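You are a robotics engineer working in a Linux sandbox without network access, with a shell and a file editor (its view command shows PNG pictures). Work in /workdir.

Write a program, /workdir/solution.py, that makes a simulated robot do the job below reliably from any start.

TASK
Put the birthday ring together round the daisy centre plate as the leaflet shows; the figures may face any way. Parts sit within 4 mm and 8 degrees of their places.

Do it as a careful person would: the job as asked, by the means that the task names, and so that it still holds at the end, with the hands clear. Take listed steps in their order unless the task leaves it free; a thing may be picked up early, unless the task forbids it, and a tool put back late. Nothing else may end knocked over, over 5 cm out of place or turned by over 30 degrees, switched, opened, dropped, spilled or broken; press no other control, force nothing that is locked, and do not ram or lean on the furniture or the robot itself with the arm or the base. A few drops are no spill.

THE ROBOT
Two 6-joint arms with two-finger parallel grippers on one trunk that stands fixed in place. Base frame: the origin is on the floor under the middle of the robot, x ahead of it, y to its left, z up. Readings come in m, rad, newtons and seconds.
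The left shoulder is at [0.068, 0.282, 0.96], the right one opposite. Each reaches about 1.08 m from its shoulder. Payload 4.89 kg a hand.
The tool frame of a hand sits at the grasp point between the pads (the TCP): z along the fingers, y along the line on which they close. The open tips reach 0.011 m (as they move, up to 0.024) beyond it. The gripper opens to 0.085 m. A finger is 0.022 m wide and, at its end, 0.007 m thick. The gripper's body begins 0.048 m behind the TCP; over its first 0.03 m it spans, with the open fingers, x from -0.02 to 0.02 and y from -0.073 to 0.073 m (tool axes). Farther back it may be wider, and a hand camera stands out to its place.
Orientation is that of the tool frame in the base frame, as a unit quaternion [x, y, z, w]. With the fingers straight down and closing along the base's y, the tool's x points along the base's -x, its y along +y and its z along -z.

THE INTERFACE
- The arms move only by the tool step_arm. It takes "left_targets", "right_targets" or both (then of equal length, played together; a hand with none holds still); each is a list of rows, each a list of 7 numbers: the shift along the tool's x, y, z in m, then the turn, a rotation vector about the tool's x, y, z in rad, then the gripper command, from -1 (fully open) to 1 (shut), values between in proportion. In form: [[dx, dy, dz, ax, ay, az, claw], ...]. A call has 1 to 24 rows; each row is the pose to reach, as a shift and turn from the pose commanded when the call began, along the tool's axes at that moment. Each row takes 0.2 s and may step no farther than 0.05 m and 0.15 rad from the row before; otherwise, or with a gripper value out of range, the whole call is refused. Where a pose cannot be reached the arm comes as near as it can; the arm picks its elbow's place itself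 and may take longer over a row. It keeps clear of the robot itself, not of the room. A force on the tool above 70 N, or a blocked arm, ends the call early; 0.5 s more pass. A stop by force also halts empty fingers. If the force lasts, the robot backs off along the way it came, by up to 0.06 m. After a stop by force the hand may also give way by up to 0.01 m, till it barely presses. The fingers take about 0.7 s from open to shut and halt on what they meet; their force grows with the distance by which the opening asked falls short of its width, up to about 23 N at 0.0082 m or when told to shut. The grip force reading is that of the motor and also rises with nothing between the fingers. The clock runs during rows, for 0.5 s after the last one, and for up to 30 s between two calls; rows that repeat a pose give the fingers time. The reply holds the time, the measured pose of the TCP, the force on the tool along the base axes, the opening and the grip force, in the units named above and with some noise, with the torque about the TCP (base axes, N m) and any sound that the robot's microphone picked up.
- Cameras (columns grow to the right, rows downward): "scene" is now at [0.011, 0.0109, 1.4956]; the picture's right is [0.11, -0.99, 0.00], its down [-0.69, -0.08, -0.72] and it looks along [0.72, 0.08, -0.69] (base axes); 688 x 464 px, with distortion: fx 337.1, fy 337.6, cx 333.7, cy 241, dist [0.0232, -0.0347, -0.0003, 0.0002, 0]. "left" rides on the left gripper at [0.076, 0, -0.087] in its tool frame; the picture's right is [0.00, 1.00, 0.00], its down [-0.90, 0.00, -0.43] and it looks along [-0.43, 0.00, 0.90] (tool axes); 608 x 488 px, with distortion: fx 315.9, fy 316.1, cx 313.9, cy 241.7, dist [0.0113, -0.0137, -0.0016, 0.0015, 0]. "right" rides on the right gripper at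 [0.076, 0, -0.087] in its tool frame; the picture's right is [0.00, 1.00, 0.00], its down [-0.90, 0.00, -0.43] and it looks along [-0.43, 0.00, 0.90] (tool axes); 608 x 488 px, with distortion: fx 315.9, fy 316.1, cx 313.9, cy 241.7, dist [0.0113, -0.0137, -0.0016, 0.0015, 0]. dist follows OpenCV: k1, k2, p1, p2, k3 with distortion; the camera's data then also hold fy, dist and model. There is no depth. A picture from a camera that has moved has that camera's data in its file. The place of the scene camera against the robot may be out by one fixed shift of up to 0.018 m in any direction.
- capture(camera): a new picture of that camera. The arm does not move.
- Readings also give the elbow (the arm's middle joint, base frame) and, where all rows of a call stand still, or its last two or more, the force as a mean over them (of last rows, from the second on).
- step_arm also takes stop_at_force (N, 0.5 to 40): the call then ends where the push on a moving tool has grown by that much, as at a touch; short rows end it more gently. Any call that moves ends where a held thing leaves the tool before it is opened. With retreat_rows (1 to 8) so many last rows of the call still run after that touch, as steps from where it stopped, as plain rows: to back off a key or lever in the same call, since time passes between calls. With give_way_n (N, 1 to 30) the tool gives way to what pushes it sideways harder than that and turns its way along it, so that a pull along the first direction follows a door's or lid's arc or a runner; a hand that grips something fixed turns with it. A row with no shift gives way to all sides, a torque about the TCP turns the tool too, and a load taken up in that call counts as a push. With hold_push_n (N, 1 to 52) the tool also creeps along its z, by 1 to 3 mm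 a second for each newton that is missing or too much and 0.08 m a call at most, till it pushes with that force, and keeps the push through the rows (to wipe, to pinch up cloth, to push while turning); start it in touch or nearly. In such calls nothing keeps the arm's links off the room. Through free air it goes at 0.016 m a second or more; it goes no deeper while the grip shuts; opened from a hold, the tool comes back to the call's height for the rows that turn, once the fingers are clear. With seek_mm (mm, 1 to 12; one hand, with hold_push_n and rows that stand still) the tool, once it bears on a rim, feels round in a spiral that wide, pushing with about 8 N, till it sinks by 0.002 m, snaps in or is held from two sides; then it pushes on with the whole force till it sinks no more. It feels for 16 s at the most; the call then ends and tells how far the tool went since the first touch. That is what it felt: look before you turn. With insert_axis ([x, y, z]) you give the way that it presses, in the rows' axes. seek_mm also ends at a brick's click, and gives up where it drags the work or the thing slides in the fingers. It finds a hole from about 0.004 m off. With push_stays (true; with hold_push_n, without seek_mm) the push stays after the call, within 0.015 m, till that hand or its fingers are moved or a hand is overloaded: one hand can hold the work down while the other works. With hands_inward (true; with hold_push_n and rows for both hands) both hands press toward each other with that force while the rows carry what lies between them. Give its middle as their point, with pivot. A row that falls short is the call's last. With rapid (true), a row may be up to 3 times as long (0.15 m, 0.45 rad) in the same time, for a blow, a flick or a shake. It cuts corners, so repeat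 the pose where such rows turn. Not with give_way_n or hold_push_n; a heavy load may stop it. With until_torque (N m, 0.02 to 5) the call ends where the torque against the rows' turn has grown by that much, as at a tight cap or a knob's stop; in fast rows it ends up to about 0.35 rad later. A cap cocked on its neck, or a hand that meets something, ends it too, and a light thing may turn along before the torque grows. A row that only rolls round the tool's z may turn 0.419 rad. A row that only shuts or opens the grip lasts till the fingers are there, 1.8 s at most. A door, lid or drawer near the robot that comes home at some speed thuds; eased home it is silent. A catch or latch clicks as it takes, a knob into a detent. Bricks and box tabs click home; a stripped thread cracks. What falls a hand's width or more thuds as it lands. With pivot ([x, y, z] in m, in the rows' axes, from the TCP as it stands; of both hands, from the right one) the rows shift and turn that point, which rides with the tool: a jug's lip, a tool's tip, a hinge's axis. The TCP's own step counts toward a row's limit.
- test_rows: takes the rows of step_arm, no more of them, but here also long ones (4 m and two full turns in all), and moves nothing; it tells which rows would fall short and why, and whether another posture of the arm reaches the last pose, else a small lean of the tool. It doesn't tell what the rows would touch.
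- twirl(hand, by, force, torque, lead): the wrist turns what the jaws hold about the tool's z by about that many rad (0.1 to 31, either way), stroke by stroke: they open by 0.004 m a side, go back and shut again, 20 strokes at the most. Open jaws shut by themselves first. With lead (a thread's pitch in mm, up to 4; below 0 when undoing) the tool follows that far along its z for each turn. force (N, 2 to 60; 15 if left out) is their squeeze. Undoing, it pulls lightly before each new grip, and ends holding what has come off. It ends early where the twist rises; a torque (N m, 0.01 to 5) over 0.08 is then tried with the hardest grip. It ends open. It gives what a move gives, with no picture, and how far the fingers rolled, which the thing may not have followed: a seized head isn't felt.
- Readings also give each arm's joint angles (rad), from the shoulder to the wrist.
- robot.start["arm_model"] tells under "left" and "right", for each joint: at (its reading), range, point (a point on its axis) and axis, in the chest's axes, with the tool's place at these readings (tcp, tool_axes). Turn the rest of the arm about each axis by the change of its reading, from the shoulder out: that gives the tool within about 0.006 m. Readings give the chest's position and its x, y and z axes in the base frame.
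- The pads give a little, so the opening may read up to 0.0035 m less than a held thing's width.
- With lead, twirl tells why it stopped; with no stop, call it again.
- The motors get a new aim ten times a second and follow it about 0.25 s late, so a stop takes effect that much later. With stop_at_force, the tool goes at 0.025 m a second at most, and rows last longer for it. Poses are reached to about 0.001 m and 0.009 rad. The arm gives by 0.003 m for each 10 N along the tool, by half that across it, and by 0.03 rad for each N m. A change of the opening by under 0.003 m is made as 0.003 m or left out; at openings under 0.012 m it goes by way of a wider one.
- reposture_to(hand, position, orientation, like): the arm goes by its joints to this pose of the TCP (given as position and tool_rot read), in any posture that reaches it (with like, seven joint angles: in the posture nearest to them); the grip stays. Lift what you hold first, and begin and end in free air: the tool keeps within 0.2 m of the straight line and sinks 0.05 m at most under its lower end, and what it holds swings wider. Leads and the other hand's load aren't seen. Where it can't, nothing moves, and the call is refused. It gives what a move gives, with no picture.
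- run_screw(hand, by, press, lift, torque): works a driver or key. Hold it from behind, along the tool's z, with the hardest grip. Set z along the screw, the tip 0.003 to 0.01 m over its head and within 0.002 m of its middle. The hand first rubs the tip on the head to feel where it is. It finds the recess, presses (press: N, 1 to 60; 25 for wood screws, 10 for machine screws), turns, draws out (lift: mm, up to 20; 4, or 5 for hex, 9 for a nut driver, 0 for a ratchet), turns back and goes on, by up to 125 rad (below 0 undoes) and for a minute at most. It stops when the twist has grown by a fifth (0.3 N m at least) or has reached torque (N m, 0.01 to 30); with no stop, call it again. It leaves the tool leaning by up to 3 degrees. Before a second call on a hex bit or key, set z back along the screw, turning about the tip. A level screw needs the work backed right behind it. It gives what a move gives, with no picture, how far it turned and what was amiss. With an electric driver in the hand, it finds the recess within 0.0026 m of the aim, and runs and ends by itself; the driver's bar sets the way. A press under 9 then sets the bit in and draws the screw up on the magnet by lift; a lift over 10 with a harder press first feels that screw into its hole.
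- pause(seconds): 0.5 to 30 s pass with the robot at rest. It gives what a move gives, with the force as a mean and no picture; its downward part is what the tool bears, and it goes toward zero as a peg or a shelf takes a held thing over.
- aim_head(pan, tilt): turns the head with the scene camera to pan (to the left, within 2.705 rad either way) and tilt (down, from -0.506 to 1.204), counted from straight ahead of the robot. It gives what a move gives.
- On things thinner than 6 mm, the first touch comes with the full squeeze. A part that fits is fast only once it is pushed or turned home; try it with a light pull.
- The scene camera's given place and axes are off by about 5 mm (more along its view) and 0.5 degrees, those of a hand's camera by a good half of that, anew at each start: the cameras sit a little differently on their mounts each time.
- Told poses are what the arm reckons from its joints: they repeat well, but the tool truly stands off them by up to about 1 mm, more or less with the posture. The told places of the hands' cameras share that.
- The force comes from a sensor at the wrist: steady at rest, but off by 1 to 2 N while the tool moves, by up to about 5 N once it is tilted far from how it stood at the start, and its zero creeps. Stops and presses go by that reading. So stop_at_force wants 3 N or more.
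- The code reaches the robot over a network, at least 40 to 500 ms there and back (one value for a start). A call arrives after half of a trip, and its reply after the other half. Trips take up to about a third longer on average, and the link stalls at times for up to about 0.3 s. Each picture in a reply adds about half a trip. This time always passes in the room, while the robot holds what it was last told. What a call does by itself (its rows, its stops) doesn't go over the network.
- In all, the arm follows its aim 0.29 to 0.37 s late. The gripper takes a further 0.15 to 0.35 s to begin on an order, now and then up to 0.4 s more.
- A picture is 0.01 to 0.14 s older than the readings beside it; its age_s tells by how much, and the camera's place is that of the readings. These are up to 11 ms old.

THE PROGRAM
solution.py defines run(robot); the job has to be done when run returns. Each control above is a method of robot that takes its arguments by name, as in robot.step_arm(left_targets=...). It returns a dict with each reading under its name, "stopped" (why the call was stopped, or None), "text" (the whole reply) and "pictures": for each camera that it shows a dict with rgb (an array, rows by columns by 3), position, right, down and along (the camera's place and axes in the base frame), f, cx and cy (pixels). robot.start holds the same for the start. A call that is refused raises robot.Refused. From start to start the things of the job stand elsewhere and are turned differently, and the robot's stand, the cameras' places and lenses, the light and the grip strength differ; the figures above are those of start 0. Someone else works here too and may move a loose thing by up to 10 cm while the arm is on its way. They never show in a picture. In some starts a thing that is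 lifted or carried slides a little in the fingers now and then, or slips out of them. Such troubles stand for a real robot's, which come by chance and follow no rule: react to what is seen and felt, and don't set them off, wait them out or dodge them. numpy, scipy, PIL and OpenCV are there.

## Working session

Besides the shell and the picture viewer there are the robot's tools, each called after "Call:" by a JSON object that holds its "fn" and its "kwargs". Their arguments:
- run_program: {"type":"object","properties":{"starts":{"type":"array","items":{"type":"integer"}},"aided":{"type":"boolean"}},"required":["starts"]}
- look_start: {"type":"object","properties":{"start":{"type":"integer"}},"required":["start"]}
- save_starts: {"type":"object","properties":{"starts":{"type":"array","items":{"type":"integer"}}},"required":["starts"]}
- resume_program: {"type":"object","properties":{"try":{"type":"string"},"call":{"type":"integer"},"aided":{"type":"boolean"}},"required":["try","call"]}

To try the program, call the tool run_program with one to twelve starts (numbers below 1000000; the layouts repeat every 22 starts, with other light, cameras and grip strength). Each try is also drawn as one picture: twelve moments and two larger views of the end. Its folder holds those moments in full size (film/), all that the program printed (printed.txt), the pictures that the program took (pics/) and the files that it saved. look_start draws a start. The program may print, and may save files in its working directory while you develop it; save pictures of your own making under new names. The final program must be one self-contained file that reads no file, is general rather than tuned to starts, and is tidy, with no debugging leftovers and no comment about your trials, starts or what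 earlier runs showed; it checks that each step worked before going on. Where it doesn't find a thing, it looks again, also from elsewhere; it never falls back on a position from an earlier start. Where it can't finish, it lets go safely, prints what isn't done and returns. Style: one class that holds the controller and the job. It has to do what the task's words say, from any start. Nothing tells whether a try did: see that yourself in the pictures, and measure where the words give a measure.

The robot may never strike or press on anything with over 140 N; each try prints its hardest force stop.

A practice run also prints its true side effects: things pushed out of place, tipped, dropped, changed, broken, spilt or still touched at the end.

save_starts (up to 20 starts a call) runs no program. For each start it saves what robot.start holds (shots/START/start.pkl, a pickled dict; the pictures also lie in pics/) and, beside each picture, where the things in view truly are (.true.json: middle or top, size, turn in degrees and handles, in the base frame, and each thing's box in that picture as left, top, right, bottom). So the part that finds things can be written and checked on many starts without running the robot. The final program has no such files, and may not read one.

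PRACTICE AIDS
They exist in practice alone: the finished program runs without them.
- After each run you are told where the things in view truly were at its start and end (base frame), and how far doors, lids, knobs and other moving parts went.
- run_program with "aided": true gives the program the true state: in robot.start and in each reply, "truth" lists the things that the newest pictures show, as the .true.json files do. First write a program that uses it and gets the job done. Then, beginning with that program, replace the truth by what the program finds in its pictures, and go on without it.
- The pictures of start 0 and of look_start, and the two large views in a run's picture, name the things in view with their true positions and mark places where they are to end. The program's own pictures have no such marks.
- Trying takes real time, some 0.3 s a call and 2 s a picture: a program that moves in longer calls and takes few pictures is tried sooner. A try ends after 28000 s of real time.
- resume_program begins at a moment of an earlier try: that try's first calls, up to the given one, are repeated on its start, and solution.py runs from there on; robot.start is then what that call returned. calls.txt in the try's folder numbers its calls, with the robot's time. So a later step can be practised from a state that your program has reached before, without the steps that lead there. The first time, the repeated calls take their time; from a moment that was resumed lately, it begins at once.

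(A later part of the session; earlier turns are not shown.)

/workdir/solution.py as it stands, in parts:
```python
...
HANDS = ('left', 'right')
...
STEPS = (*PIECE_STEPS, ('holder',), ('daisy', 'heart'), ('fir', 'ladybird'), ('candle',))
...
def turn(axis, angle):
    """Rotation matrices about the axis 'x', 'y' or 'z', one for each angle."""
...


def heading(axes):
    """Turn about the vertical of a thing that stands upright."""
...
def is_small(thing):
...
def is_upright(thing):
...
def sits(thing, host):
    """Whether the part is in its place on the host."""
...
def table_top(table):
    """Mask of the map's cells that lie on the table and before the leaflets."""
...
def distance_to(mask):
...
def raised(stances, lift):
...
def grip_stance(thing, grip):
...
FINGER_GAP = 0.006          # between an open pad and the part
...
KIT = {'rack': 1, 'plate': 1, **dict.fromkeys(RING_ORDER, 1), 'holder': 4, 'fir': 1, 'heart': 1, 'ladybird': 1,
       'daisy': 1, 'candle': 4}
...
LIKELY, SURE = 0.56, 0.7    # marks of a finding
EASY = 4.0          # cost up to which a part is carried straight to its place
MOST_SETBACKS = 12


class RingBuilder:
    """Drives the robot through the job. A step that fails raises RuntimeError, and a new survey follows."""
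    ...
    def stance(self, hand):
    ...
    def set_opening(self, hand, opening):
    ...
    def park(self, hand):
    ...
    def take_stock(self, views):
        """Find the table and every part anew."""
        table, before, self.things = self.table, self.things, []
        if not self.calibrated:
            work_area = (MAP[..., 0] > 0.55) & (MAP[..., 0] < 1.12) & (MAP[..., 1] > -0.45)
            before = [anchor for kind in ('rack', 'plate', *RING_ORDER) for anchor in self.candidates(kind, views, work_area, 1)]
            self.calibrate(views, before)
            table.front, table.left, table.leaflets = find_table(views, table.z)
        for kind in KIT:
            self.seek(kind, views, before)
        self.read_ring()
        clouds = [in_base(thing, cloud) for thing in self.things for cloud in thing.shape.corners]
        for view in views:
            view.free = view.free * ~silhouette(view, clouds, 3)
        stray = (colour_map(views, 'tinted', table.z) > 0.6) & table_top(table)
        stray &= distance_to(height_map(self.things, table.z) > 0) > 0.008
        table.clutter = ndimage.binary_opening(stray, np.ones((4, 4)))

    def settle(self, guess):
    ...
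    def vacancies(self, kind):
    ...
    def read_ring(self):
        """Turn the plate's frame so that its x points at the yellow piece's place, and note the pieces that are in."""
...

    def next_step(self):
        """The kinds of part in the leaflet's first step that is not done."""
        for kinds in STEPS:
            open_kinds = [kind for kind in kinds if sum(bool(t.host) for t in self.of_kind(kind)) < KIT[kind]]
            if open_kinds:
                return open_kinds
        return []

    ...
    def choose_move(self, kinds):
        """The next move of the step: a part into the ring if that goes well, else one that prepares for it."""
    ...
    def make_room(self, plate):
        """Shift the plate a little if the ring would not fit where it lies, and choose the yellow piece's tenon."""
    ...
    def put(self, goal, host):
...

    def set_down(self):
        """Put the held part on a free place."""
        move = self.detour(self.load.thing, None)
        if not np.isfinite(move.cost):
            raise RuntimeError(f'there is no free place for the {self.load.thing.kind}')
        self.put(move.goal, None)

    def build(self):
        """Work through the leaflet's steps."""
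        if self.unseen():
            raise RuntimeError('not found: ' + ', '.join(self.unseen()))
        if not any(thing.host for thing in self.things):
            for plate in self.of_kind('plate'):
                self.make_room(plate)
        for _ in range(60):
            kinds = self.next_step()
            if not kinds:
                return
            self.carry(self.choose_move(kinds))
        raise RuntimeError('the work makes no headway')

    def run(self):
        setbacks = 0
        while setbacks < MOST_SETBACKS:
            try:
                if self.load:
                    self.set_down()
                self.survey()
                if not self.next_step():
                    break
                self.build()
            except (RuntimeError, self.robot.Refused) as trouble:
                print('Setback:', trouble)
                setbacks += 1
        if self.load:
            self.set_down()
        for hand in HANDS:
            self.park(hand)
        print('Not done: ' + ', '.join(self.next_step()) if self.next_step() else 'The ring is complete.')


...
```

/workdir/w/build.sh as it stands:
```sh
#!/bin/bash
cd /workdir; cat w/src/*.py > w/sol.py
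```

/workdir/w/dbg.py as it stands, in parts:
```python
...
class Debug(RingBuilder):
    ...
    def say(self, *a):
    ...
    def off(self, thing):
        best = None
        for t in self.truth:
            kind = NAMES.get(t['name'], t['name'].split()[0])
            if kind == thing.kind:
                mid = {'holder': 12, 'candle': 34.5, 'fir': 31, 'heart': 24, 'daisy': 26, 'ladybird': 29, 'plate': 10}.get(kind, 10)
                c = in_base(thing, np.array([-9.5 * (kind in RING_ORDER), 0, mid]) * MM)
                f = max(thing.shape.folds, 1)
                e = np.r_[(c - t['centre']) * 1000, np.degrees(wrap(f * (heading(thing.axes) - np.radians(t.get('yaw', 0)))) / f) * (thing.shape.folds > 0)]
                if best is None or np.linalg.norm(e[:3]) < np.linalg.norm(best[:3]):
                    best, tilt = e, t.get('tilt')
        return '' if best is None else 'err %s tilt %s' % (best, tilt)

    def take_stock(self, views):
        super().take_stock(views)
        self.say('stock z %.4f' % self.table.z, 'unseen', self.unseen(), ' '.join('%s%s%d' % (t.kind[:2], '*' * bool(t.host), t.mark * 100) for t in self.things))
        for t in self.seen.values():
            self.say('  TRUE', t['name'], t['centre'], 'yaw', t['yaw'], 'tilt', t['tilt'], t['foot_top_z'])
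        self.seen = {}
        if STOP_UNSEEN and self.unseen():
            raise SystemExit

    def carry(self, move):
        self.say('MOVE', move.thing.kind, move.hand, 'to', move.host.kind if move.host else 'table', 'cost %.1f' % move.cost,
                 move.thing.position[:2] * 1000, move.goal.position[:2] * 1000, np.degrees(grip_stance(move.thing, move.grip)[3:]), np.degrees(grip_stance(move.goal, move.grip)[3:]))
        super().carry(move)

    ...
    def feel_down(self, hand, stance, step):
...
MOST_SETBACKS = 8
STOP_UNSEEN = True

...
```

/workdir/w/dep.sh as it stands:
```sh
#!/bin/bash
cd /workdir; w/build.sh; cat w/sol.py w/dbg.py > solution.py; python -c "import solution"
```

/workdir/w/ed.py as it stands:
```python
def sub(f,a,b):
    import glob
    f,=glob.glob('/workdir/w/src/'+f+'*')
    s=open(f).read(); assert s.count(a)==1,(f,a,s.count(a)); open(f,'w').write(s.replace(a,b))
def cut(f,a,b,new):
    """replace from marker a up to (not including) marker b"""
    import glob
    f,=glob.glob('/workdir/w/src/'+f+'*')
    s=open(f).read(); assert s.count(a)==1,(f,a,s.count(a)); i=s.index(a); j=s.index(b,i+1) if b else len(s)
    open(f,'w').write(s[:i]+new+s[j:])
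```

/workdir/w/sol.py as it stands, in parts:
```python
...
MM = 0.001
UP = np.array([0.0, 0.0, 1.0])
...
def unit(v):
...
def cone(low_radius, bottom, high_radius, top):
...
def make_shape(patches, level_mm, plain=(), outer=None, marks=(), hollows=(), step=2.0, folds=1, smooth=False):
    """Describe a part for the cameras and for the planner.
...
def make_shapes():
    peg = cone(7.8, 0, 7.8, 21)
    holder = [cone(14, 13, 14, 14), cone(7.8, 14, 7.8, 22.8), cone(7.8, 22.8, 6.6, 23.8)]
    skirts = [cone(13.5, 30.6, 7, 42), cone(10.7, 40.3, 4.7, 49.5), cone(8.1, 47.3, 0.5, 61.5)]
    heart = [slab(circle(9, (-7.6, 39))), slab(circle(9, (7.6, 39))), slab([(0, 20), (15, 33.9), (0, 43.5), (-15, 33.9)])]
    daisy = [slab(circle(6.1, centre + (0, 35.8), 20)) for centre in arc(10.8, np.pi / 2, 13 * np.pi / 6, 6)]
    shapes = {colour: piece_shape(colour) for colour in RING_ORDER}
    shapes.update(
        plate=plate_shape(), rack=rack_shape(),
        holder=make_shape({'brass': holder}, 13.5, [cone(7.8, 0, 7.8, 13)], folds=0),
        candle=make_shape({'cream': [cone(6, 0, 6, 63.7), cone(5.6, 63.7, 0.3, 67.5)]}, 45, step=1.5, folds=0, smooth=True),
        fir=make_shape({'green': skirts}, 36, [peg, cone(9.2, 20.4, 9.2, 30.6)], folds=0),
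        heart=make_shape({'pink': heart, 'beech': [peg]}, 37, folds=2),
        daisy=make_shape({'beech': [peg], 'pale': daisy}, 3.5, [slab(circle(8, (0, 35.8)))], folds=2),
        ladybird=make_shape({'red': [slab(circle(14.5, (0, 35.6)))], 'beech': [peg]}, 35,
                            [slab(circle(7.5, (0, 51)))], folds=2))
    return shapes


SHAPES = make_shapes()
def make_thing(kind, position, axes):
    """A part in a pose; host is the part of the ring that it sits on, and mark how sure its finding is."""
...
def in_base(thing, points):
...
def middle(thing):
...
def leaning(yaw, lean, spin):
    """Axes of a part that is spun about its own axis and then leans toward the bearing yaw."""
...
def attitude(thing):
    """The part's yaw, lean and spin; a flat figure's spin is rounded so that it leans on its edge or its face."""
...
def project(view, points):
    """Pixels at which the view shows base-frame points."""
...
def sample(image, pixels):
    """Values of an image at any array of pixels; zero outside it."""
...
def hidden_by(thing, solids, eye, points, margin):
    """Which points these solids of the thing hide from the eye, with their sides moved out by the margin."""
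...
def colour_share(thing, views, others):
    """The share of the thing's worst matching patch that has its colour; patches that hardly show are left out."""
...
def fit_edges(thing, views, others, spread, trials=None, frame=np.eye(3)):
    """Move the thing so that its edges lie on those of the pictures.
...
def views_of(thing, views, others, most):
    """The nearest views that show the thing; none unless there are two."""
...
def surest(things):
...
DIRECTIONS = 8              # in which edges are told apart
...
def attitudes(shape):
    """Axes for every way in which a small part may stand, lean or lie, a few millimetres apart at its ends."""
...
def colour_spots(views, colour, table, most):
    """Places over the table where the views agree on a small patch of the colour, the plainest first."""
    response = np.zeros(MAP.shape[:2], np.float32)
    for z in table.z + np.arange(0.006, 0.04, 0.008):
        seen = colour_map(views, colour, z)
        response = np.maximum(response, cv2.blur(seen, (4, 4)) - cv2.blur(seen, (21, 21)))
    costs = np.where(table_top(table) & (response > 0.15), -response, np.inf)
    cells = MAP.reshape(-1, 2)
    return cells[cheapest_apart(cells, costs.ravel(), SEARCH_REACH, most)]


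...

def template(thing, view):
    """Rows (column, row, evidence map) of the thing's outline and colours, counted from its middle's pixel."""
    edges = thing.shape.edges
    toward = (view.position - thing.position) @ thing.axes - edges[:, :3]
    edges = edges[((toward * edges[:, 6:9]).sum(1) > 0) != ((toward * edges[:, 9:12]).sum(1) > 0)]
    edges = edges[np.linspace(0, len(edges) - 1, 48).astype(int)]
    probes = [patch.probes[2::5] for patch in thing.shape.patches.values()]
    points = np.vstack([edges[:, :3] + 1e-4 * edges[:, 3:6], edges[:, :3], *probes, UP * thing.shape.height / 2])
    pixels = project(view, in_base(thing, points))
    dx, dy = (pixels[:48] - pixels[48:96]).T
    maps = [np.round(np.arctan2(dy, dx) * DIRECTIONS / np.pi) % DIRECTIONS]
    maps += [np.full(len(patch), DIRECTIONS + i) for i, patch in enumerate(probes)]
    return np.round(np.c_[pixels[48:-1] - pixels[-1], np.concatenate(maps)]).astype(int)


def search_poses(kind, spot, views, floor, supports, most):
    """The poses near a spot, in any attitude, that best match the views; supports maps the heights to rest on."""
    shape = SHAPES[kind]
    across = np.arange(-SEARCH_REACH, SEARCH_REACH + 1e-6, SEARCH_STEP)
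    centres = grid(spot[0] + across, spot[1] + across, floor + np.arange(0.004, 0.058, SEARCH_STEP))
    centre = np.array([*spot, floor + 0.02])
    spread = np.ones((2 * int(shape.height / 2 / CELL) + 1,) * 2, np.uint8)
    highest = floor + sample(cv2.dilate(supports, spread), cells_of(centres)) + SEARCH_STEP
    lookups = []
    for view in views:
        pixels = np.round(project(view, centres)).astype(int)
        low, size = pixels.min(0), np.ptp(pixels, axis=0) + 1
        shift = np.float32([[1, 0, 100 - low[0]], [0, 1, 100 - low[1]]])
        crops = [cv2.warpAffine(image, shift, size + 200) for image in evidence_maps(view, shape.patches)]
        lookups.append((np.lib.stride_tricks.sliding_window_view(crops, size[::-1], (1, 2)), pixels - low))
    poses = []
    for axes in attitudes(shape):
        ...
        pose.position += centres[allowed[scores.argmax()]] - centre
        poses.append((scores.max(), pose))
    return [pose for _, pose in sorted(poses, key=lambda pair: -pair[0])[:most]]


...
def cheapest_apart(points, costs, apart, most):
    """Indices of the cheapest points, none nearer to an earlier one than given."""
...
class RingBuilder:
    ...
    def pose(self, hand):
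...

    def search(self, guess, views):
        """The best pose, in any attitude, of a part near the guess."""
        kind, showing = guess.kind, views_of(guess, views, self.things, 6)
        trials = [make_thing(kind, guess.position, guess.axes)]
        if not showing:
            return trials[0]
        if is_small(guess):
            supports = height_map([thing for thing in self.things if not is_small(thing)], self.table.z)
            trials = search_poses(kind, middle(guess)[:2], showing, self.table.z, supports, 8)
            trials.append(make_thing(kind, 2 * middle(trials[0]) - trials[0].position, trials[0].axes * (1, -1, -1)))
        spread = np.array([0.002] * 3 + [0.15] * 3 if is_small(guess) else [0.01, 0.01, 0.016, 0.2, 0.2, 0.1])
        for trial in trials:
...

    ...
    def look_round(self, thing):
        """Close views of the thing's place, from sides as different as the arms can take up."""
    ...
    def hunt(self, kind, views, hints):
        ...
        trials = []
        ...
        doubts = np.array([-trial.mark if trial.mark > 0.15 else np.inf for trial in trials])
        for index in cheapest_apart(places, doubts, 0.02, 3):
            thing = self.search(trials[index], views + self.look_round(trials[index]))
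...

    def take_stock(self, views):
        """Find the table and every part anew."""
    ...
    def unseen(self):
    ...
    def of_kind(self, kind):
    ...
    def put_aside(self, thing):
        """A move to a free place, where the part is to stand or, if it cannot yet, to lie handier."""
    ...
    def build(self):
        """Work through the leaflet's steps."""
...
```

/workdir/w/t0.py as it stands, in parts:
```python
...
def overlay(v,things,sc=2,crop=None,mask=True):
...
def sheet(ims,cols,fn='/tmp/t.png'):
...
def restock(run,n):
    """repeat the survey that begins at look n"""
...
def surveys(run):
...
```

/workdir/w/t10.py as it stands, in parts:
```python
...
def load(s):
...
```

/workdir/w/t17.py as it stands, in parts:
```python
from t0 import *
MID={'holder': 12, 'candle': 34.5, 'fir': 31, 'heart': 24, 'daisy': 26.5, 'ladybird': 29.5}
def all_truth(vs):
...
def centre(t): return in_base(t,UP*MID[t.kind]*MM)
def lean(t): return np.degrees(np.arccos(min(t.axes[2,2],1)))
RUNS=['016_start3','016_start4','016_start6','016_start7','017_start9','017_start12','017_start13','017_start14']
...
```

```bash
cd /workdir/w; cat > t19.py <<'E'
from t17 import *
ims=[]
for a in sys.argv[1:]:
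    r=RUNS[int(a)]
    b,vs=restock(r,surveys(r)[-1]); old=b.table.clutter.copy(); b.hunt=lambda *a:False
    frees=[v.free for v in vs]; b.take_stock(vs); b.table.clutter=old
    for v,f in zip(vs,frees): v.free=f
    tr=all_truth(vs); print(r,b.unseen())
    miss=[o for o in tr if not any(t.kind==o[0] and np.linalg.norm(centre(t)-o[1])<.004 for t in b.things)]
    for k,c,tilt in miss:
        if k!='holder' or c[2]<0.7: continue
        g=make_thing(k,(c[0]+.004,c[1]-.003,b.table.z+.012),np.eye(3)); t=b.search(g,vs)
        sh=views_of(t,vs,b.things,6)
        print(k,c,tilt,'->',(centre(t)-c)*1000,'%.0f'%lean(t),'%.2f'%t.mark,colour_share(t,sh,b.things),fit_edges(make_thing(k,t.position,t.axes),sh,b.things,[1e-5]*6))
        ims+=[overlay(v,[t],4,(c,30)) for v in sh]+[np.zeros((240,240,3),np.uint8)]*(6-len(sh))
sheet(ims,6)
E
python t19.py 0 1 2
```

```text
016_start3 ['holder', 'daisy']
holder [0.95 0.08 0.75] 64 -> [ 0.22 -0.21  0.14] 159 0.51 0.5755968 (np.float64(0.5254237288135594), 295)
holder [ 1.04 -0.22  0.75] 64 -> [ 1.94  0.16 -4.26] 131 0.57 0.6592624 (np.float64(0.5866209262435678), 583)
016_start4 ['holder']
holder [ 0.86 -0.07  0.75] 64 -> [ 1.49  0.3  -1.1 ] 171 0.51 0.6033764 (np.float64(0.5165441176470589), 544)
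holder [0.72 0.06 0.75] 64 -> [ 0.98 -0.15 -0.87] 63 0.76 0.8142489 (np.float64(0.8076923076923077), 546)
016_start6 ['holder']
holder [0.67 0.04 0.75] 64 -> [-0.38  0.64 -1.09] 160 0.54 0.71088415 (np.float64(0.5555555555555556), 585)
```

View /tmp/t.png

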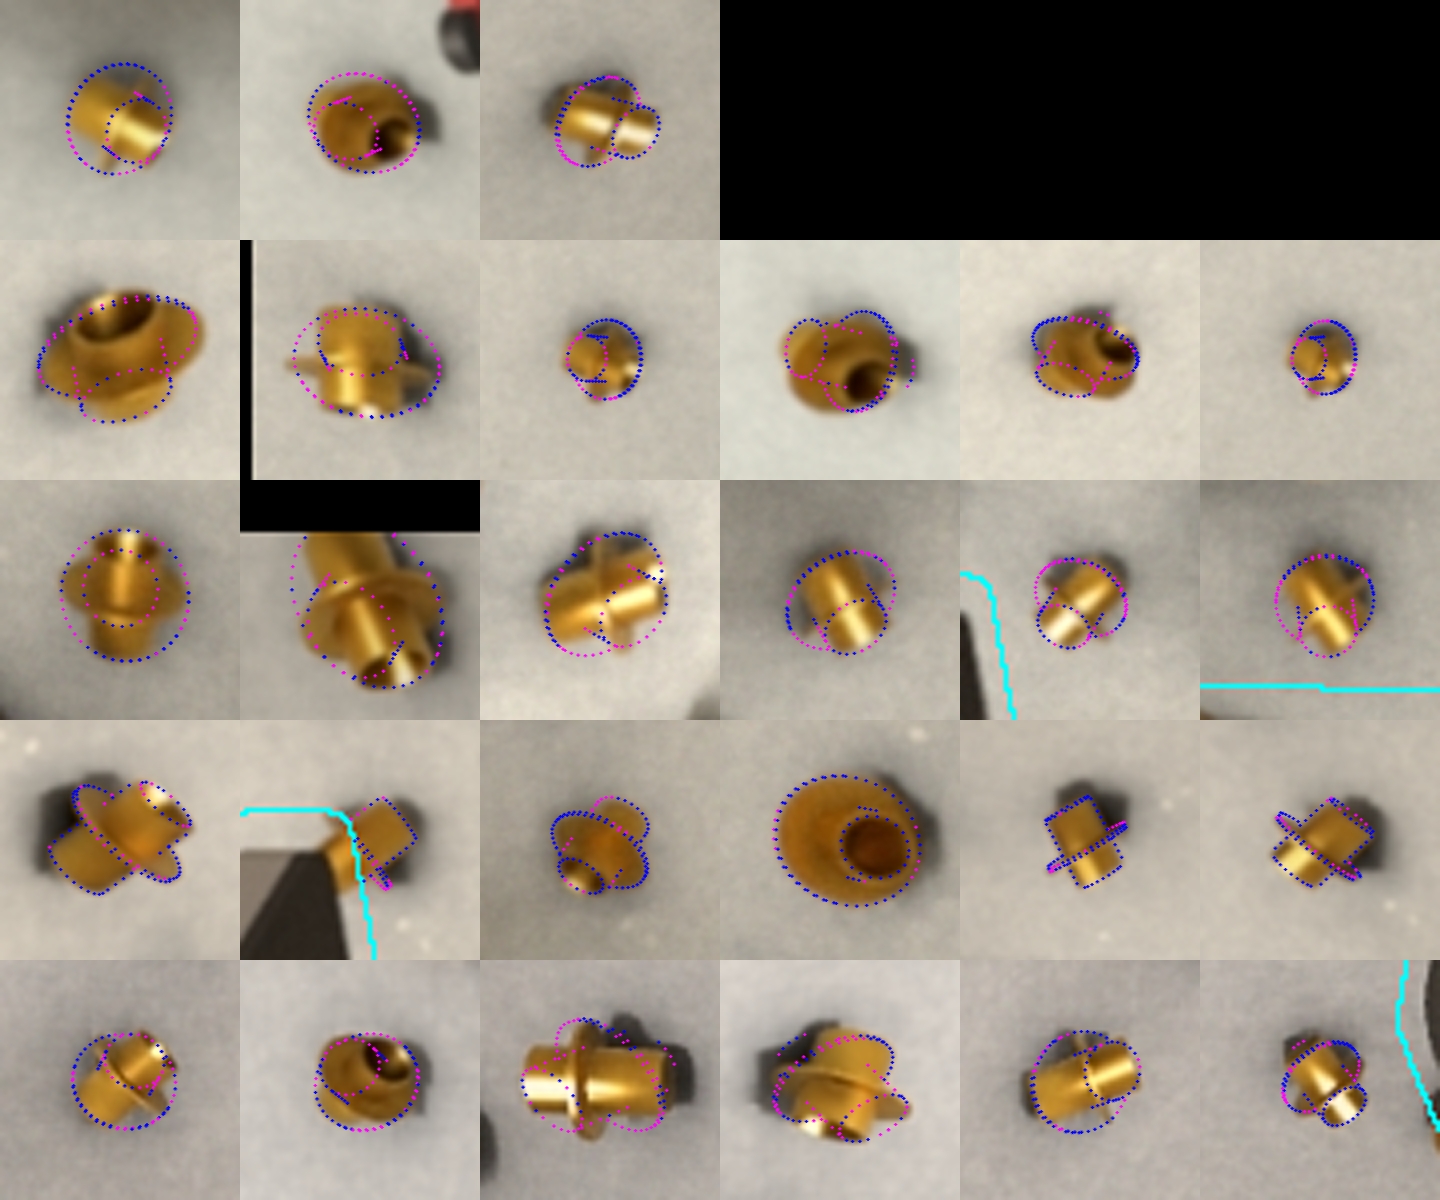

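```bash
cd /workdir/w; cat > t19.py <<'E'
from t17 import *
import os
def case(a):
    r=RUNS[int(a)]; f='/tmp/case%s.pkl'%a
    if os.path.exists(f):
        b,vs,th,miss=pickle.load(open(f,'rb')); b.things=[make_thing(*t[:3]) for t in th]
        for t,o in zip(b.things,th): t.host=None if o[3] is None else b.things[o[3]]
        for v in vs: v.likeness={}
        return b,vs,miss
    b,vs=restock(r,surveys(r)[-1]); old=b.table.clutter.copy(); b.hunt=lambda *a:False
    frees=[v.free for v in vs]; b.take_stock(vs); b.table.clutter=old; del b.hunt
    for v,fr in zip(vs,frees): v.free=fr; v.likeness={}; v.map_pixels={}
    tr=all_truth(vs)
    miss=[o for o in tr if o[1][2]>.7 and not any(t.kind==o[0] and np.linalg.norm(centre(t)-o[1])<.004 for t in b.things)]
    th=[(t.kind,t.position,t.axes,next((i for i,o in enumerate(b.things) if o is t.host),None)) for t in b.things]; b.things=[]
    pickle.dump((b,vs,th,miss),open(f,'wb')); return case(a)
if __name__=='__main__':
  rng=np.random.default_rng(1)
  for a in sys.argv[1:]:
    b,vs,miss=case(a)
    for k,c,tilt in miss:
        out=[];t0=time.time()
        for i in range(2):
            g=make_thing(k,(*(c[:2]+rng.uniform(-1,1,2)*(.006,.018)[i]),b.table.z+.012),np.eye(3)); t=b.search(g,vs)
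            e=np.linalg.norm(centre(t)-c)*1000
            out.append('%s %4.1f %3.0f %.2f'%('ok ' if e<3.5 and abs(lean(t)-tilt)<9 else 'BAD',e,lean(t),t.mark))
        print(a,'%-8s %3d'%(k,tilt),' | '.join(out),'%.1fs'%((time.time()-t0)/2),flush=True)
E
cat > p8.sh <<'E'
#!/bin/bash
export OMP_NUM_THREADS=1 OPENBLAS_NUM_THREADS=1; /workdir/w/build.sh
python $1 0 1 2 3 4 > /tmp/o1 2>&1 & python $1 5 6 7 > /tmp/o2 2>&1; wait; cat /tmp/o1 /tmp/o2
E
chmod +x p8.sh; ./p8.sh t19.py; python -c "
from sol import *
print({k:len(attitudes(SHAPES[k])) for k in ('holder','candle','fir','heart','daisy','ladybird')})"
```

```text
0 holder    64 BAD  0.5 159 0.53 | BAD  0.7 160 0.51 0.9s
0 daisy     97 ok   1.3  94 0.71 | ok   1.3  94 0.70 1.8s
0 holder    64 BAD  5.0 131 0.59 | BAD  2.8  41 0.54 1.4s
1 holder    64 BAD  2.5 128 0.51 | BAD  1.8 171 0.50 1.4s
1 holder    64 ok   1.4  63 0.79 | ok   1.4  63 0.78 1.4s
2 holder    64 BAD  1.2 161 0.53 | BAD  1.3 161 0.54 1.4s
3 daisy     76 ok   1.1  77 0.73 | ok   1.1  77 0.73 1.5s
4 candle     0 BAD  4.1 180 0.90 | ok   1.4   0 0.91 2.1s
4 daisy      0 ok   0.9   0 0.81 | ok   1.1   0 0.82 2.9s
4 holder    36 BAD  1.4 157 0.59 | ok   1.1  35 0.83 1.4s
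4 candle     0 BAD  4.0 180 0.92 | BAD  3.9 180 0.92 1.5s
4 ladybird   0 ok   0.7   0 0.81 | ok   0.6   0 0.81 2.8s
5 candle    90 ok   1.3  91 0.83 | ok   1.3  90 0.81 0.9s
5 heart     98 ok   1.9  96 0.53 | ok   2.0  96 0.53 1.7s
5 daisy     97 ok   1.8  97 0.74 | ok   1.8  97 0.74 1.9s
5 holder    64 ok   2.6  64 0.72 | ok   2.6  64 0.72 1.4s
5 candle   112 BAD  3.1  70 0.81 | BAD  3.1  69 0.80 1.6s
5 fir       79 ok   1.4  77 0.70 | ok   1.4  77 0.70 1.6s
6 holder    37 ok   1.2  36 0.77 | ok   1.2  37 0.77 1.4s
6 daisy    113 ok   1.3 114 0.83 | ok   1.4 114 0.82 2.8s
6 candle     0 ok   0.9   1 0.88 | ok   0.7   0 0.86 1.9s
6 ladybird  97 ok   1.1  95 0.75 | ok   1.1  95 0.75 2.5s
6 candle     0 ok   1.6   1 0.89 | ok   1.6   0 0.89 2.0s
7 heart     98 ok   0.7  99 0.80 | ok   0.7  99 0.79 1.9s
7 daisy     97 ok   1.9  94 0.60 | ok   1.9  94 0.75 1.8s
7 candle    90 ok   1.8  90 0.90 | ok   1.8  90 0.89 1.6s
7 ladybird  97 ok   0.8  97 0.81 | ok   0.8  97 0.81 1.4s
7 holder    64 ok   1.5  62 0.80 | ok   1.5  61 0.83 1.1s
{'holder': 98, 'candle': 302, 'fir': 253, 'heart': 303, 'daisy': 369, 'ladybird': 447}
```

```bash
cd /workdir/w; python - <<'E'
from ed import *
cut('37','def template(thing, view):','def search_poses','''def template(thing, view):
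    """Rows (column, row, evidence map) of the thing's outline and colours, counted from its middle's pixel."""
    edges = thing.shape.edges
    toward = (view.position - thing.position) @ thing.axes - edges[:, :3]
    edges = edges[((toward * edges[:, 6:9]).sum(1) > 0) != ((toward * edges[:, 9:12]).sum(1) > 0)]
    beyond = 2 * in_base(thing, edges[:, :3]) - view.position
    edges = edges[~hidden_by(thing, thing.shape.solids, view.position, beyond, -0.25 * MM)]
    edges = edges[np.linspace(0, len(edges) - 1, 48).astype(int)]
    probes = [patch.probes[2::5] for patch in thing.shape.patches.values()]
    points = np.vstack([edges[:, :3] + 1e-4 * edges[:, 3:6], edges[:, :3], *probes, UP * thing.shape.height / 2])
    pixels = project(view, in_base(thing, points))
    dx, dy = (pixels[:48] - pixels[48:96]).T
    maps = [np.round(np.arctan2(dy, dx) * DIRECTIONS / np.pi) % DIRECTIONS]
    maps += [np.full(len(patch), DIRECTIONS + i) for i, patch in enumerate(probes)]
    return np.round(np.c_[pixels[48:-1] - pixels[-1], np.concatenate(maps)]).astype(int)


''')
sub('37','''        poses.append((scores.max(), pose))
    return [pose for _, pose in sorted(poses, key=lambda pair: -pair[0])[:most]]
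''','''        pose.mark = scores.max()
        poses.append(pose)
    traits = [np.r_[pose.axes[:, 2], np.abs(pose.axes[:, 0]) * (shape.folds > 0), 30 * middle(pose)] for pose in poses]
    return [poses[i] for i in cheapest_apart(np.array(traits), -np.array([pose.mark for pose in poses]), 0.45, most)]
''')
sub('60','''            trials.append(make_thing(kind, 2 * middle(trials[0]) - trials[0].position, trials[0].axes * (1, -1, -1)))
''','''            trials += [make_thing(kind, 2 * middle(trial) - trial.position, trial.axes * (1, -1, -1))
                       for trial in trials[:2] if trial.axes[2, 2] < 0.6]
''')
E
./p8.sh t19.py
```

```text
0 holder    64 ok   0.5  61 0.76 | ok   0.5  61 0.77 1.0s
0 daisy     97 ok   1.3  94 0.71 | ok   1.4  94 0.69 2.4s
0 holder    64 ok   1.1  63 0.76 | ok   1.1  63 0.76 1.5s
1 holder    64 ok   1.7  62 0.78 | BAD  1.9 170 0.51 1.6s
1 holder    64 ok   1.3  63 0.79 | ok   1.4  63 0.79 1.5s
2 holder    64 ok   0.9  64 0.80 | ok   0.9  64 0.81 1.6s
3 daisy     76 ok   1.1  77 0.73 | ok   1.1  77 0.72 2.1s
4 candle     0 BAD  5.9   0 0.83 | BAD  5.8   0 0.83 2.2s
4 daisy      0 ok   0.9   0 0.80 | ok   1.1   0 0.82 3.7s
4 holder    36 ok   1.0  35 0.78 | ok   1.0  35 0.82 1.5s
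4 candle     0 ok   1.3   1 0.92 | ok   1.4   1 0.92 1.8s
4 ladybird   0 ok   0.6   0 0.81 | ok   0.6   0 0.81 3.1s
5 candle    90 BAD  4.0  89 0.85 | ok   1.3  91 0.84 1.0s
5 heart     98 ok   2.1  96 0.53 | ok   2.1  96 0.53 2.1s
5 daisy     97 ok   1.8  97 0.74 | ok   1.8  97 0.74 2.7s
5 holder    64 ok   2.5  64 0.70 | ok   2.5  64 0.71 1.5s
5 candle   112 BAD  3.1  70 0.80 | BAD  3.0  70 0.80 1.9s
5 fir       79 ok   1.4  77 0.70 | ok   1.3  77 0.70 2.1s
6 holder    37 ok   1.2  37 0.77 | ok   1.2  37 0.78 1.5s
6 daisy    113 ok   1.4 114 0.82 | ok   1.3 114 0.82 3.8s
6 candle     0 ok   0.9   1 0.87 | ok   0.7   0 0.86 2.2s
6 ladybird  97 ok   1.1  95 0.75 | ok   1.1  95 0.75 2.9s
6 candle     0 ok   1.6   0 0.89 | ok   1.5   1 0.89 2.2s
7 heart     98 ok   0.7  99 0.80 | ok   0.7  99 0.80 2.2s
7 daisy     97 ok   1.9  94 0.59 | ok   1.9  94 0.75 2.4s
7 candle    90 ok   1.8  90 0.89 | ok   1.8  90 0.90 1.7s
7 ladybird  97 ok   0.8  97 0.81 | ok   0.8  97 0.81 1.7s
7 holder    64 ok   1.5  61 0.82 | ok   1.5  61 0.84 1.1s
```

```bash
cd /workdir/w; cat > t20.py <<'E'
from t19 import *
ims=[]
for a,i in ((4,0),(5,0),(5,1),(7,0)):
    b,vs,miss=case(a); k,c,tilt=[m for m in miss if m[0]=='candle'][i]
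    g=make_thing(k,(c[0]+.004,c[1]-.003,b.table.z+.012),np.eye(3)); t=b.search(g,vs)
    sh=views_of(t,vs,b.things,6); print(tilt,lean(t),(centre(t)-c)*1000,t.mark)
    ims+=[overlay(v,[t],3,(c,48)) for v in sh[:5]]+[np.zeros((288,288,3),np.uint8)]*(5-len(sh))
sheet(ims,5)
E
python t20.py
```

```text
0 0.37443812440254165 [ 0.32 -0.24 -5.82] 0.8214771504073698
90 89.36017513424288 [-3.29  2.34  0.52] 0.855457227138643
112 69.47629854057824 [-3.09  0.42 -0.14] 0.8047882136279927
90 90.42861970745562 [-0.8  -1.62  0.24] 0.8964912280701754
```

View /tmp/t.png

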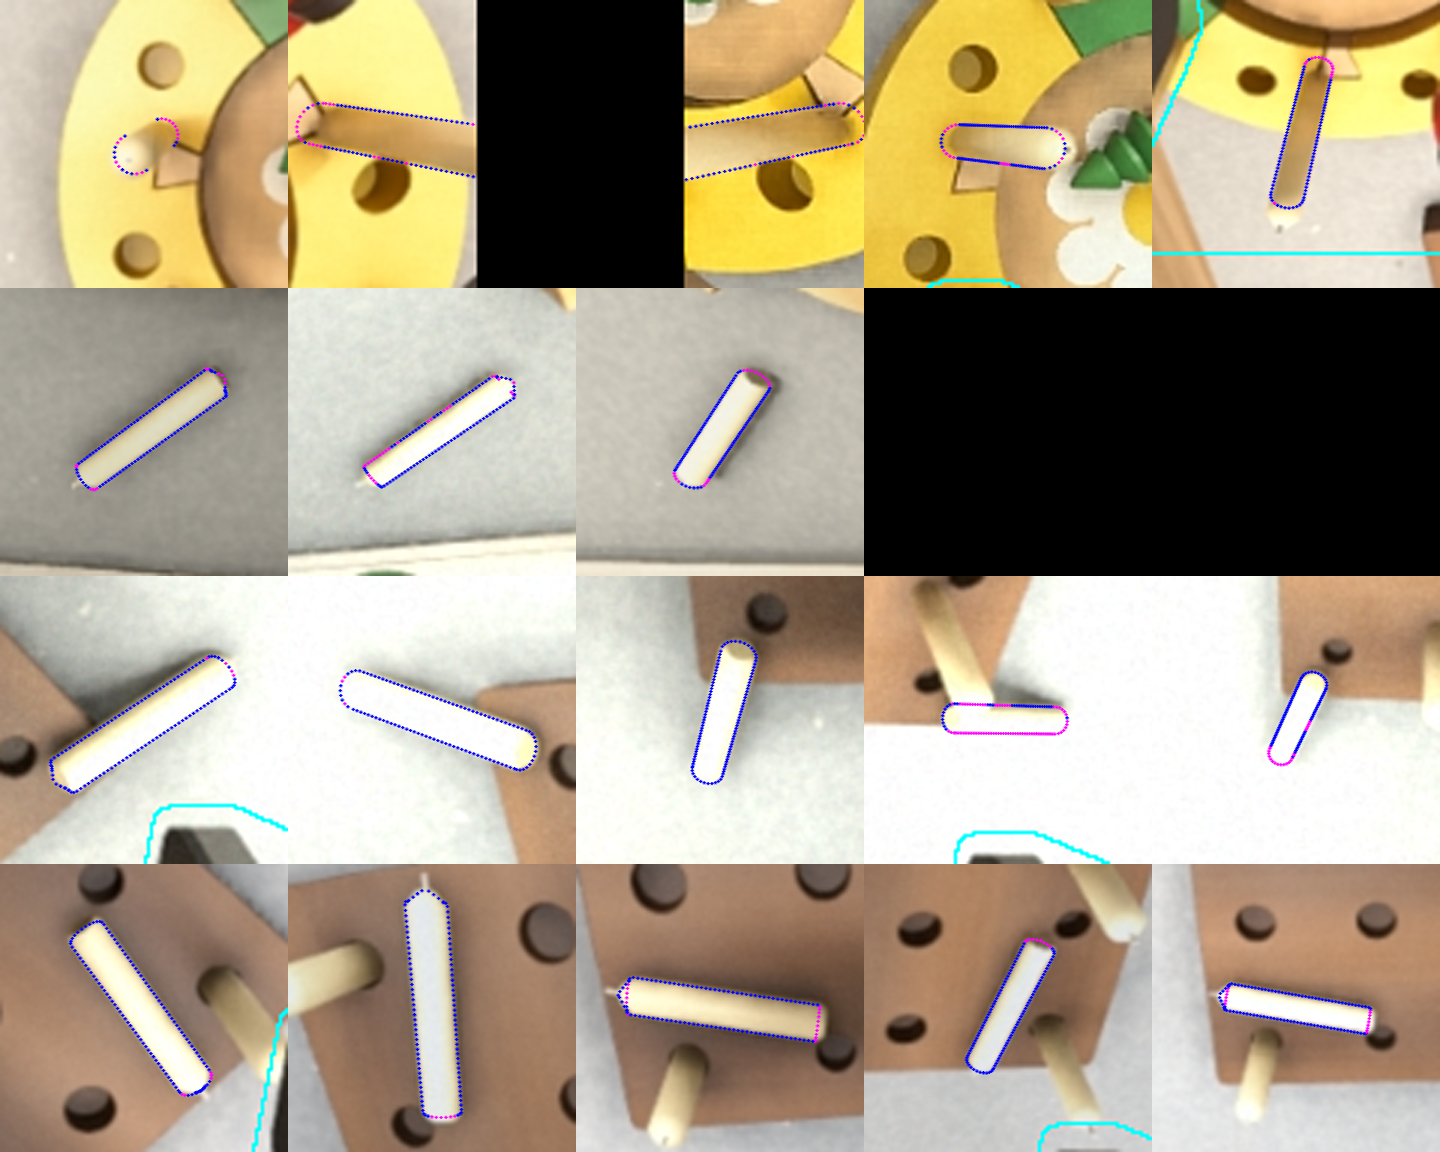

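```bash
cd /workdir/w; python - <<'E'
from t19 import *
for t in json.load(open('/workdir/shots/3/pics/000_scene.true.json'))['things']:
    if 'cream' in t['name'] or 'rack' in t['name']: print(t)
b,vs,miss=case(7)
k,c,tilt=[m for m in miss if m[0]=='candle'][0]
g=make_thing(k,(c[0]+.004,c[1]-.003,b.table.z+.012),np.eye(3)); t=b.search(g,vs)
print([o for v in vs for o in v.truth if o['tilt']>80 and 'cream' in o['name']][0])
ims=[]
for v in views_of(t,vs,b.things,3):
    side=unit(np.cross(t.axes[:,2],t.position-v.position))
    P=t.position+np.arange(-5,80,.1)[None,:,None]*MM*t.axes[:,2]+np.arange(-10,10,.1)[:,None,None]*MM*side
    im=sample(v.rgb,project(v,P))[...,::-1].astype(np.uint8).copy()
    for z in (0,60,65,70,75): im[:30,(z+5)*10]=(0,0,255); im[-30:,(z+5)*10]=(0,0,255)
    ims.append(im)
sheet(ims,1)
E
```

```text
{'name': 'cream candle', 'centre': [0.831, -0.053, 0.779], 'size': [0.012, 0.012, 0.07], 'yaw': -83.0, 'tilt': 0, 'foot_top_z': [0.744, 0.814], 'box': [359, 222, 364, 236]}
{'name': 'cream candle', 'centre': [0.837, -0.106, 0.779], 'size': [0.012, 0.012, 0.07], 'yaw': -83.0, 'tilt': 0, 'foot_top_z': [0.744, 0.814], 'box': [375, 221, 379, 235]}
{'name': 'cream candle', 'centre': [0.844, -0.158, 0.779], 'size': [0.012, 0.012, 0.07], 'yaw': -83.0, 'tilt': 0, 'foot_top_z': [0.744, 0.814], 'box': [389, 220, 395, 234]}
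{'name': 'cream candle', 'centre': [0.85, -0.211, 0.779], 'size': [0.012, 0.012, 0.07], 'yaw': -83.0, 'tilt': 0, 'foot_top_z': [0.744, 0.814], 'box': [405, 220, 411, 234]}
{'name': 'cream candle', 'centre': [0.853, -0.229, 0.762], 'size': [0.012, 0.012, 0.07], 'yaw': -8.0, 'tilt': 90, 'foot_top_z': [0.755, 0.77]}
```

View /tmp/t.png

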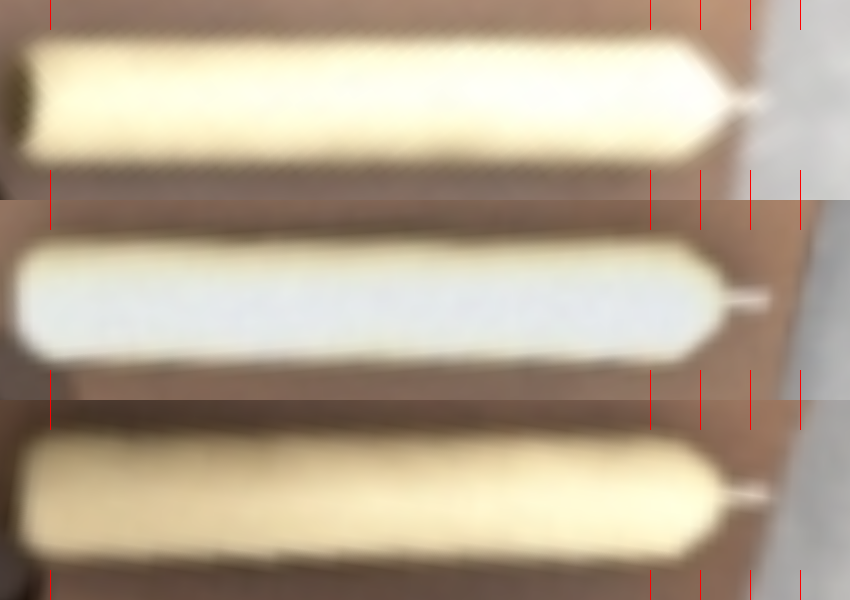

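```bash
cd /workdir/w; python - <<'E'
from ed import *
sub('20',"""        candle=make_shape({'cream': [cone(6, 0, 6, 63.7), cone(5.6, 63.7, 0.3, 67.5)]}, 45, step=1.5, folds=0, smooth=True),
""","""        candle=make_shape({'cream': [cone(6, 0.2, 6, 65.5), cone(5.7, 65.5, 0.9, 70)]}, 45, [cone(0.8, 70, 0.8, 74.5)],
                          step=1.5, folds=0, smooth=True),
""")
E
sed -i "s/'candle': 34.5/'candle': 35/" t17.py dbg.py; rm /tmp/case*; cat > t21.py <<'E'
from t19 import *
for a in sys.argv[1:]:
    b,vs,miss=case(a); rng=np.random.default_rng(1)
    print(a,[round(t.mark,2) for t in b.of_kind('candle')])
    for k,c,tilt in miss:
        if k!='candle': continue
        out=[]
        for i in range(4):
            g=make_thing(k,(*(c[:2]+rng.uniform(-1,1,2)*.012),b.table.z+.012),np.eye(3)); t=b.search(g,vs)
            e=np.linalg.norm(centre(t)-c)*1000
            out.append('%s %4.1f %3.0f %.2f'%('ok ' if e<3 and abs(lean(t)-tilt)<9 else 'BAD',e,lean(t),t.mark))
        print(a,'%-8s %3d'%(k,tilt),' | '.join(out),flush=True)
E
./p8.sh t21.py
```

```text
0 [0.0, 0.0, 0.0, 0.0]
1 [0.0, 0.0, 0.0, 0.0]
2 [0.0, 0.0, 0.0, 0.0]
3 [0.0, 0.0, 0.0, 0.0]
4 [0.0, 0.0]
4 candle     0 ok   0.4   0 0.90 | ok   0.4   0 0.90 | ok   0.4   0 0.89 | ok   0.4   0 0.92
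4 candle     0 BAD  4.5   1 0.85 | ok   0.5   0 0.88 | ok   0.5   0 0.88 | ok   0.4   0 0.87
5 [0.0, 0.0]
5 candle    90 ok   1.0  90 0.89 | ok   0.8  90 0.87 | ok   0.9  90 0.81 | ok   0.8  91 0.85
5 candle   112 ok   2.7 111 0.78 | ok   2.8 111 0.78 | ok   2.9 111 0.78 | ok   2.7 111 0.78
6 [0.0, 0.0]
6 candle     0 ok   0.7   0 0.83 | ok   0.8   0 0.82 | ok   0.6   1 0.83 | ok   0.6   0 0.82
6 candle     0 ok   1.0   1 0.82 | BAD  5.0   1 0.81 | ok   1.0   0 0.86 | BAD  3.0   1 0.84
7 [0.0, 0.0, 0.0]
7 candle    90 ok   0.5  90 0.91 | ok   0.5  90 0.91 | ok   0.5  90 0.91 | ok   0.6  90 0.91
```

```bash
cd /workdir/w; python - <<'E'
from ed import *
sub('37','''    costs = np.where(table_top(table) & (response > 0.15), -response, np.inf)
''','''    costs = np.where(table_top(table) & (response > 0.15) & (distance_to(table.clutter) > 0.012), -response, np.inf)
''')
cut('60','        for index in cheapest_apart(places, doubts, 0.02, 3):','    def take_stock','''        findings = []
        for index in cheapest_apart(places, doubts, 0.02, 3):
            findings.append(self.search(trials[index], views + self.look_round(trials[index])))
            if findings[-1].mark > SURE:
                break
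        for thing in surest(findings):
            if thing.mark > LIKELY:
                centre = middle(thing)
                if is_small(thing):
                    thing.axes = turn('z', heading(thing.axes)) if is_upright(thing) else leaning(*attitude(thing))
                thing.position += centre - middle(thing)
                thing.host = next((host for host in self.vacancies(kind) if is_small(thing) and sits(thing, host)), None)
                self.things.append(thing)
                return True
        return False

''')
sub('60','''        self.read_ring()
        clouds = [''','''        self.read_ring()
        if not self.unseen():
            self.note_clutter(views)

    def note_clutter(self, views):
        """Map what else lies on the table."""
        table = self.table
        clouds = [''')
cut('70','    def set_down(self):',None,'''    def set_down(self):
        """Put the held part on a free place."""
        move = self.put_aside(self.load.thing)
        if not np.isfinite(move.cost):
            raise RuntimeError(f'there is no free place for the {self.load.thing.kind}')
        self.put(move.goal, None)

    def withdraw(self, hand):
        """Lower what the hand still holds until it rests, let go, and draw the hand back."""
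        if self.load and self.load.hand == hand:
            drop = in_base(self.load.thing, self.load.thing.shape.points)[:, 2].min() - self.table.z
            self.feel_down(hand, raised(self.stance(hand), -drop), 0.004)
            opening, self.load = self.load.width + 2 * FINGER_GAP, None
            self.set_opening(hand, opening)
        self.park(hand)

    # --------------------------------------------------------------------------------- the whole

    def build(self):
        """Work through the leaflet's steps."""
        if not any(thing.host for thing in self.things):
            self.make_room(*self.of_kind('plate'))
        for _ in range(MOST_MOVES):
            kinds = self.next_step()
            if not kinds:
                return
            self.carry(self.choose_move(kinds))
        raise RuntimeError('the work makes no headway')

    def attempt(self, action, *arguments):
        """Carry out the action; False if it met with trouble."""
        try:
            action(*arguments)
        except (RuntimeError, self.robot.Refused) as trouble:
            print('Setback:', trouble)
            return False
        return True

    def run(self):
        """Survey and build by turns, until a survey finds the ring complete or nothing more can be done."""
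        setbacks = record = 0
        while setbacks < MOST_SETBACKS:
            if (not self.load or self.attempt(self.set_down)) and self.attempt(self.survey):
                if self.unseen() or not self.next_step():
                    break
                self.attempt(self.build)
            placed = sum(bool(thing.host) for thing in self.things)
            setbacks, record = 0 if placed > record else setbacks + 1, max(placed, record)
        for hand in sorted(HANDS, key=lambda hand: not (self.load and self.load.hand == hand)):
            self.attempt(self.withdraw, hand)
        if self.unseen():
            print('Not found:', ', '.join(self.unseen()))
        left = [kind for kinds in STEPS for kind in kinds if not self.is_in(kind)]
        print('Not put in: ' + ', '.join(left) if left else 'The ring is complete.')


def run(robot):
    RingBuilder(robot).run()
''')
sub('70','''    def next_step(self):
        """The kinds of part in the leaflet's first step that is not done."""
        for kinds in STEPS:
            open_kinds = [kind for kind in kinds if sum(bool(t.host) for t in self.of_kind(kind)) < KIT[kind]]
''','''    def is_in(self, kind):
        return sum(bool(thing.host) for thing in self.of_kind(kind)) == KIT[kind]

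    def next_step(self):
        """The kinds of part in the leaflet's first step that is not done."""
        for kinds in STEPS:
            open_kinds = [kind for kind in kinds if not self.is_in(kind)]
''')
sub('60','MOST_SETBACKS = 12\n','MOST_SETBACKS = 10  # in a row, with no part gained\nMOST_MOVES = 60\n')
E
python - <<'E'
s=open('/workdir/w/dbg.py').read()
s=s.replace('''    def carry(self, move):
''','''    def search(self, guess, views):
        t = super().search(guess, views)
        if len(views) > 13:
            self.say('  #%d close' % self.looks, t.kind, len(views) - 13, '%.2f -> %.2f' % (guess.mark, t.mark), middle(t) * 1000, np.degrees(attitude(t)), self.off(t))
        return t

    def carry(self, move):
''')
s=s.replace("np.degrees(grip_stance(move.goal, move.grip)[3:]))","np.degrees(grip_stance(move.goal, move.grip)[3:]),\n                 *([] if is_upright(move.thing) else ['LEAN %.0f->%.0f w%.0f' % (*np.degrees([attitude(move.thing)[1], attitude(move.goal)[1]]), move.grip.width * 1000)]))")
s=s.replace("STOP_UNSEEN = True","STOP_UNSEEN = False")
s=s.replace("'heart': 24, 'daisy': 26, 'ladybird': 29,","'heart': 24, 'daisy': 26.5, 'ladybird': 29.5,")
open('/workdir/w/dbg.py','w').write(s)
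E
cat > x_rescue.py <<'E'

class Rescue(Debug):
    def next_step(self):
        return ['holder'] if any(not is_upright(t) for t in self.things) else []

def run(robot):
    Rescue(robot).run()
E
./dep.sh; cat x_rescue.py >> ../solution.py; ./p8.sh t17.py; for r in 016_start3 016_start4 017_start9 017_start12 017_start13 017_start14; do echo $r; grep -c . ../runs/$r/calls.txt; grep -n capture ../runs/$r/calls.txt | tail -14 | head -2; done
```

```text
016_start3 80s unseen [] ra88 pl87 ye89 or94 bl95 gr94 ho86 ho83 fi73 he89 la74 ca90 ca82 ca80 ca79 ho76 ho74 da68
   holder [0.95 0.08 0.75] tilt 64 61 [ 0.44  0.24 -0.21] 0.76
   holder [ 1.04 -0.22  0.75] tilt 64 63 [ 0.77  0.31 -0.71] 0.74
   daisy [ 0.74 -0.33  0.75] tilt 97 94 [-0.28 -0.83 -0.53] 0.68
016_start4 37s unseen [] ra90 pl85 ye90 or96 bl95 gr95 ho86 ho85 fi74 he80 la81 da78 ca91 ca91 ca81 ca80 ho81 ho78
  ? fir [ 0.76 -0.29  0.77] 8.537736462515939e-07
   holder [0.72 0.06 0.75] tilt 64 63 [ 1.14 -0.26 -0.8 ] 0.82
   holder [ 0.86 -0.07  0.75] tilt 64 62 [ 1.31  0.73 -0.96] 0.78
016_start6 11s unseen [] ra91 pl89 ye92 or94 bl93 gr92 ho88 ho87 ho86 fi83 he92 la82 da80 ca89 ca89 ca87 ca83 ho80
   holder [0.67 0.04 0.75] tilt 64 64 [-0.62  0.66  0.03] 0.80
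016_start7 14s unseen [] ra81 pl89 ye91 or92 bl92 gr87 ho86 ho85 ho84 ho82 fi70 he82 la73 ca89 ca88 ca86 ca85 da72
  ? fir [ 0.95 -0.21  0.77] 8.537736462515939e-07
   daisy [1.   0.13 0.75] tilt 76 77 [ 0.51 -0.71  0.73] 0.73
017_start9 77s unseen [] ra94 pl82 ye*88 or*82 bl*88 gr*83 ho*63 ho*89 ho83 he89 ca91 ca85 ho78 fi72 la81 da79 ca90 ca71
   holder [0.8  0.16 0.77] tilt 36 35 [-0.08 -0.82  0.64] 0.78
  ? fir [0.68 0.13 0.76] 106.66877308709984
   candle [ 0.84 -0.07  0.79] tilt 0 77 [238.76  72.91 -39.07] 0.72
017_start12 64s unseen ['heart'] ra88 pl91 ye92 or97 bl94 gr94 ho84 ho79 ho72 la82 ca87 ca83 ho71 fi70 da73 ca82 ca79
   holder [ 0.72 -0.05  0.77] tilt 64 64 [ 0.92 -0.22 -2.39] 0.72
   fir [ 0.69 -0.12  0.75] tilt 79 77 [ 0.01 -0.07 -1.37] 0.70
   daisy [ 0.62 -0.05  0.75] tilt 97 96 [-0.85 -0.11 -1.79] 0.74
   candle [0.99 0.05 0.75] tilt 90 91 [-0.36  0.16  0.49] 0.83
   candle [ 0.9  -0.24  0.76] tilt 112 111 [ 1.46 -1.09 -2.06] 0.79
017_start13 136s unseen [] ra84 pl92 ye*89 or*82 bl*83 gr*80 ho*85 ho*85 ho78 he85 ca83 ca82 ho76 fi64 la75 da81 ca80 ca60
   holder [0.88 0.2  0.77] tilt 37 37 [-0.24  1.16  0.05] 0.77
  ? fir [0.69 0.01 0.75] 77.69443879163366
   ladybird [0.94 0.27 0.75] tilt 97 95 [-1.01  0.39 -0.24] 0.75
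   daisy [0.85 0.15 0.77] tilt 113 114 [-0.73  1.13  0.25] 0.82
   candle [ 0.87 -0.13  0.79] tilt 0 30 [ 193.67 -141.98  -15.17] 0.60
017_start14 170s unseen [] ra91 pl91 ye93 or94 bl92 gr94 ho88 ho82 ca88 ca86 ca82 ho83 ho66 fi65 he79 la78 da68 ca91
   holder [ 0.67 -0.19  0.75] tilt 64 61 [ 0.4  -0.5  -1.36] 0.83
   holder [ 0.67 -0.19  0.75] tilt 64 169 [ 243.42 -385.36   -1.64] 0.66
  ? fir [ 1.06 -0.18  0.75] 77.383268972996
   heart [ 0.65 -0.02  0.75] tilt 98 99 [ 0.38 -0.53 -0.07] 0.79
   ladybird [0.94 0.04 0.75] tilt 97 97 [-0.69 -0.52 -0.11] 0.78
   daisy [ 1.   -0.06  0.75] tilt 97 95 [ 0.71 -1.34 -0.47] 0.69
   candle [ 0.85 -0.23  0.76] tilt 90 90 [-0.57 -0.11  0.13] 0.91
016_start3
176
148:148 276.2 s capture
150:150 279.6 s capture
016_start4
186
157:157 282.7 s capture
160:160 288.7 s capture
017_start9
270
233:233 439.6 s capture
244:244 460.6 s capture
017_start12
162
127:127 236.9 s capture
136:136 254.2 s capture
017_start13
258
223:223 455.8 s capture
232:232 473.7 s capture
017_start14
158
125:125 244.9 s capture
132:132 259.5 s capture
```

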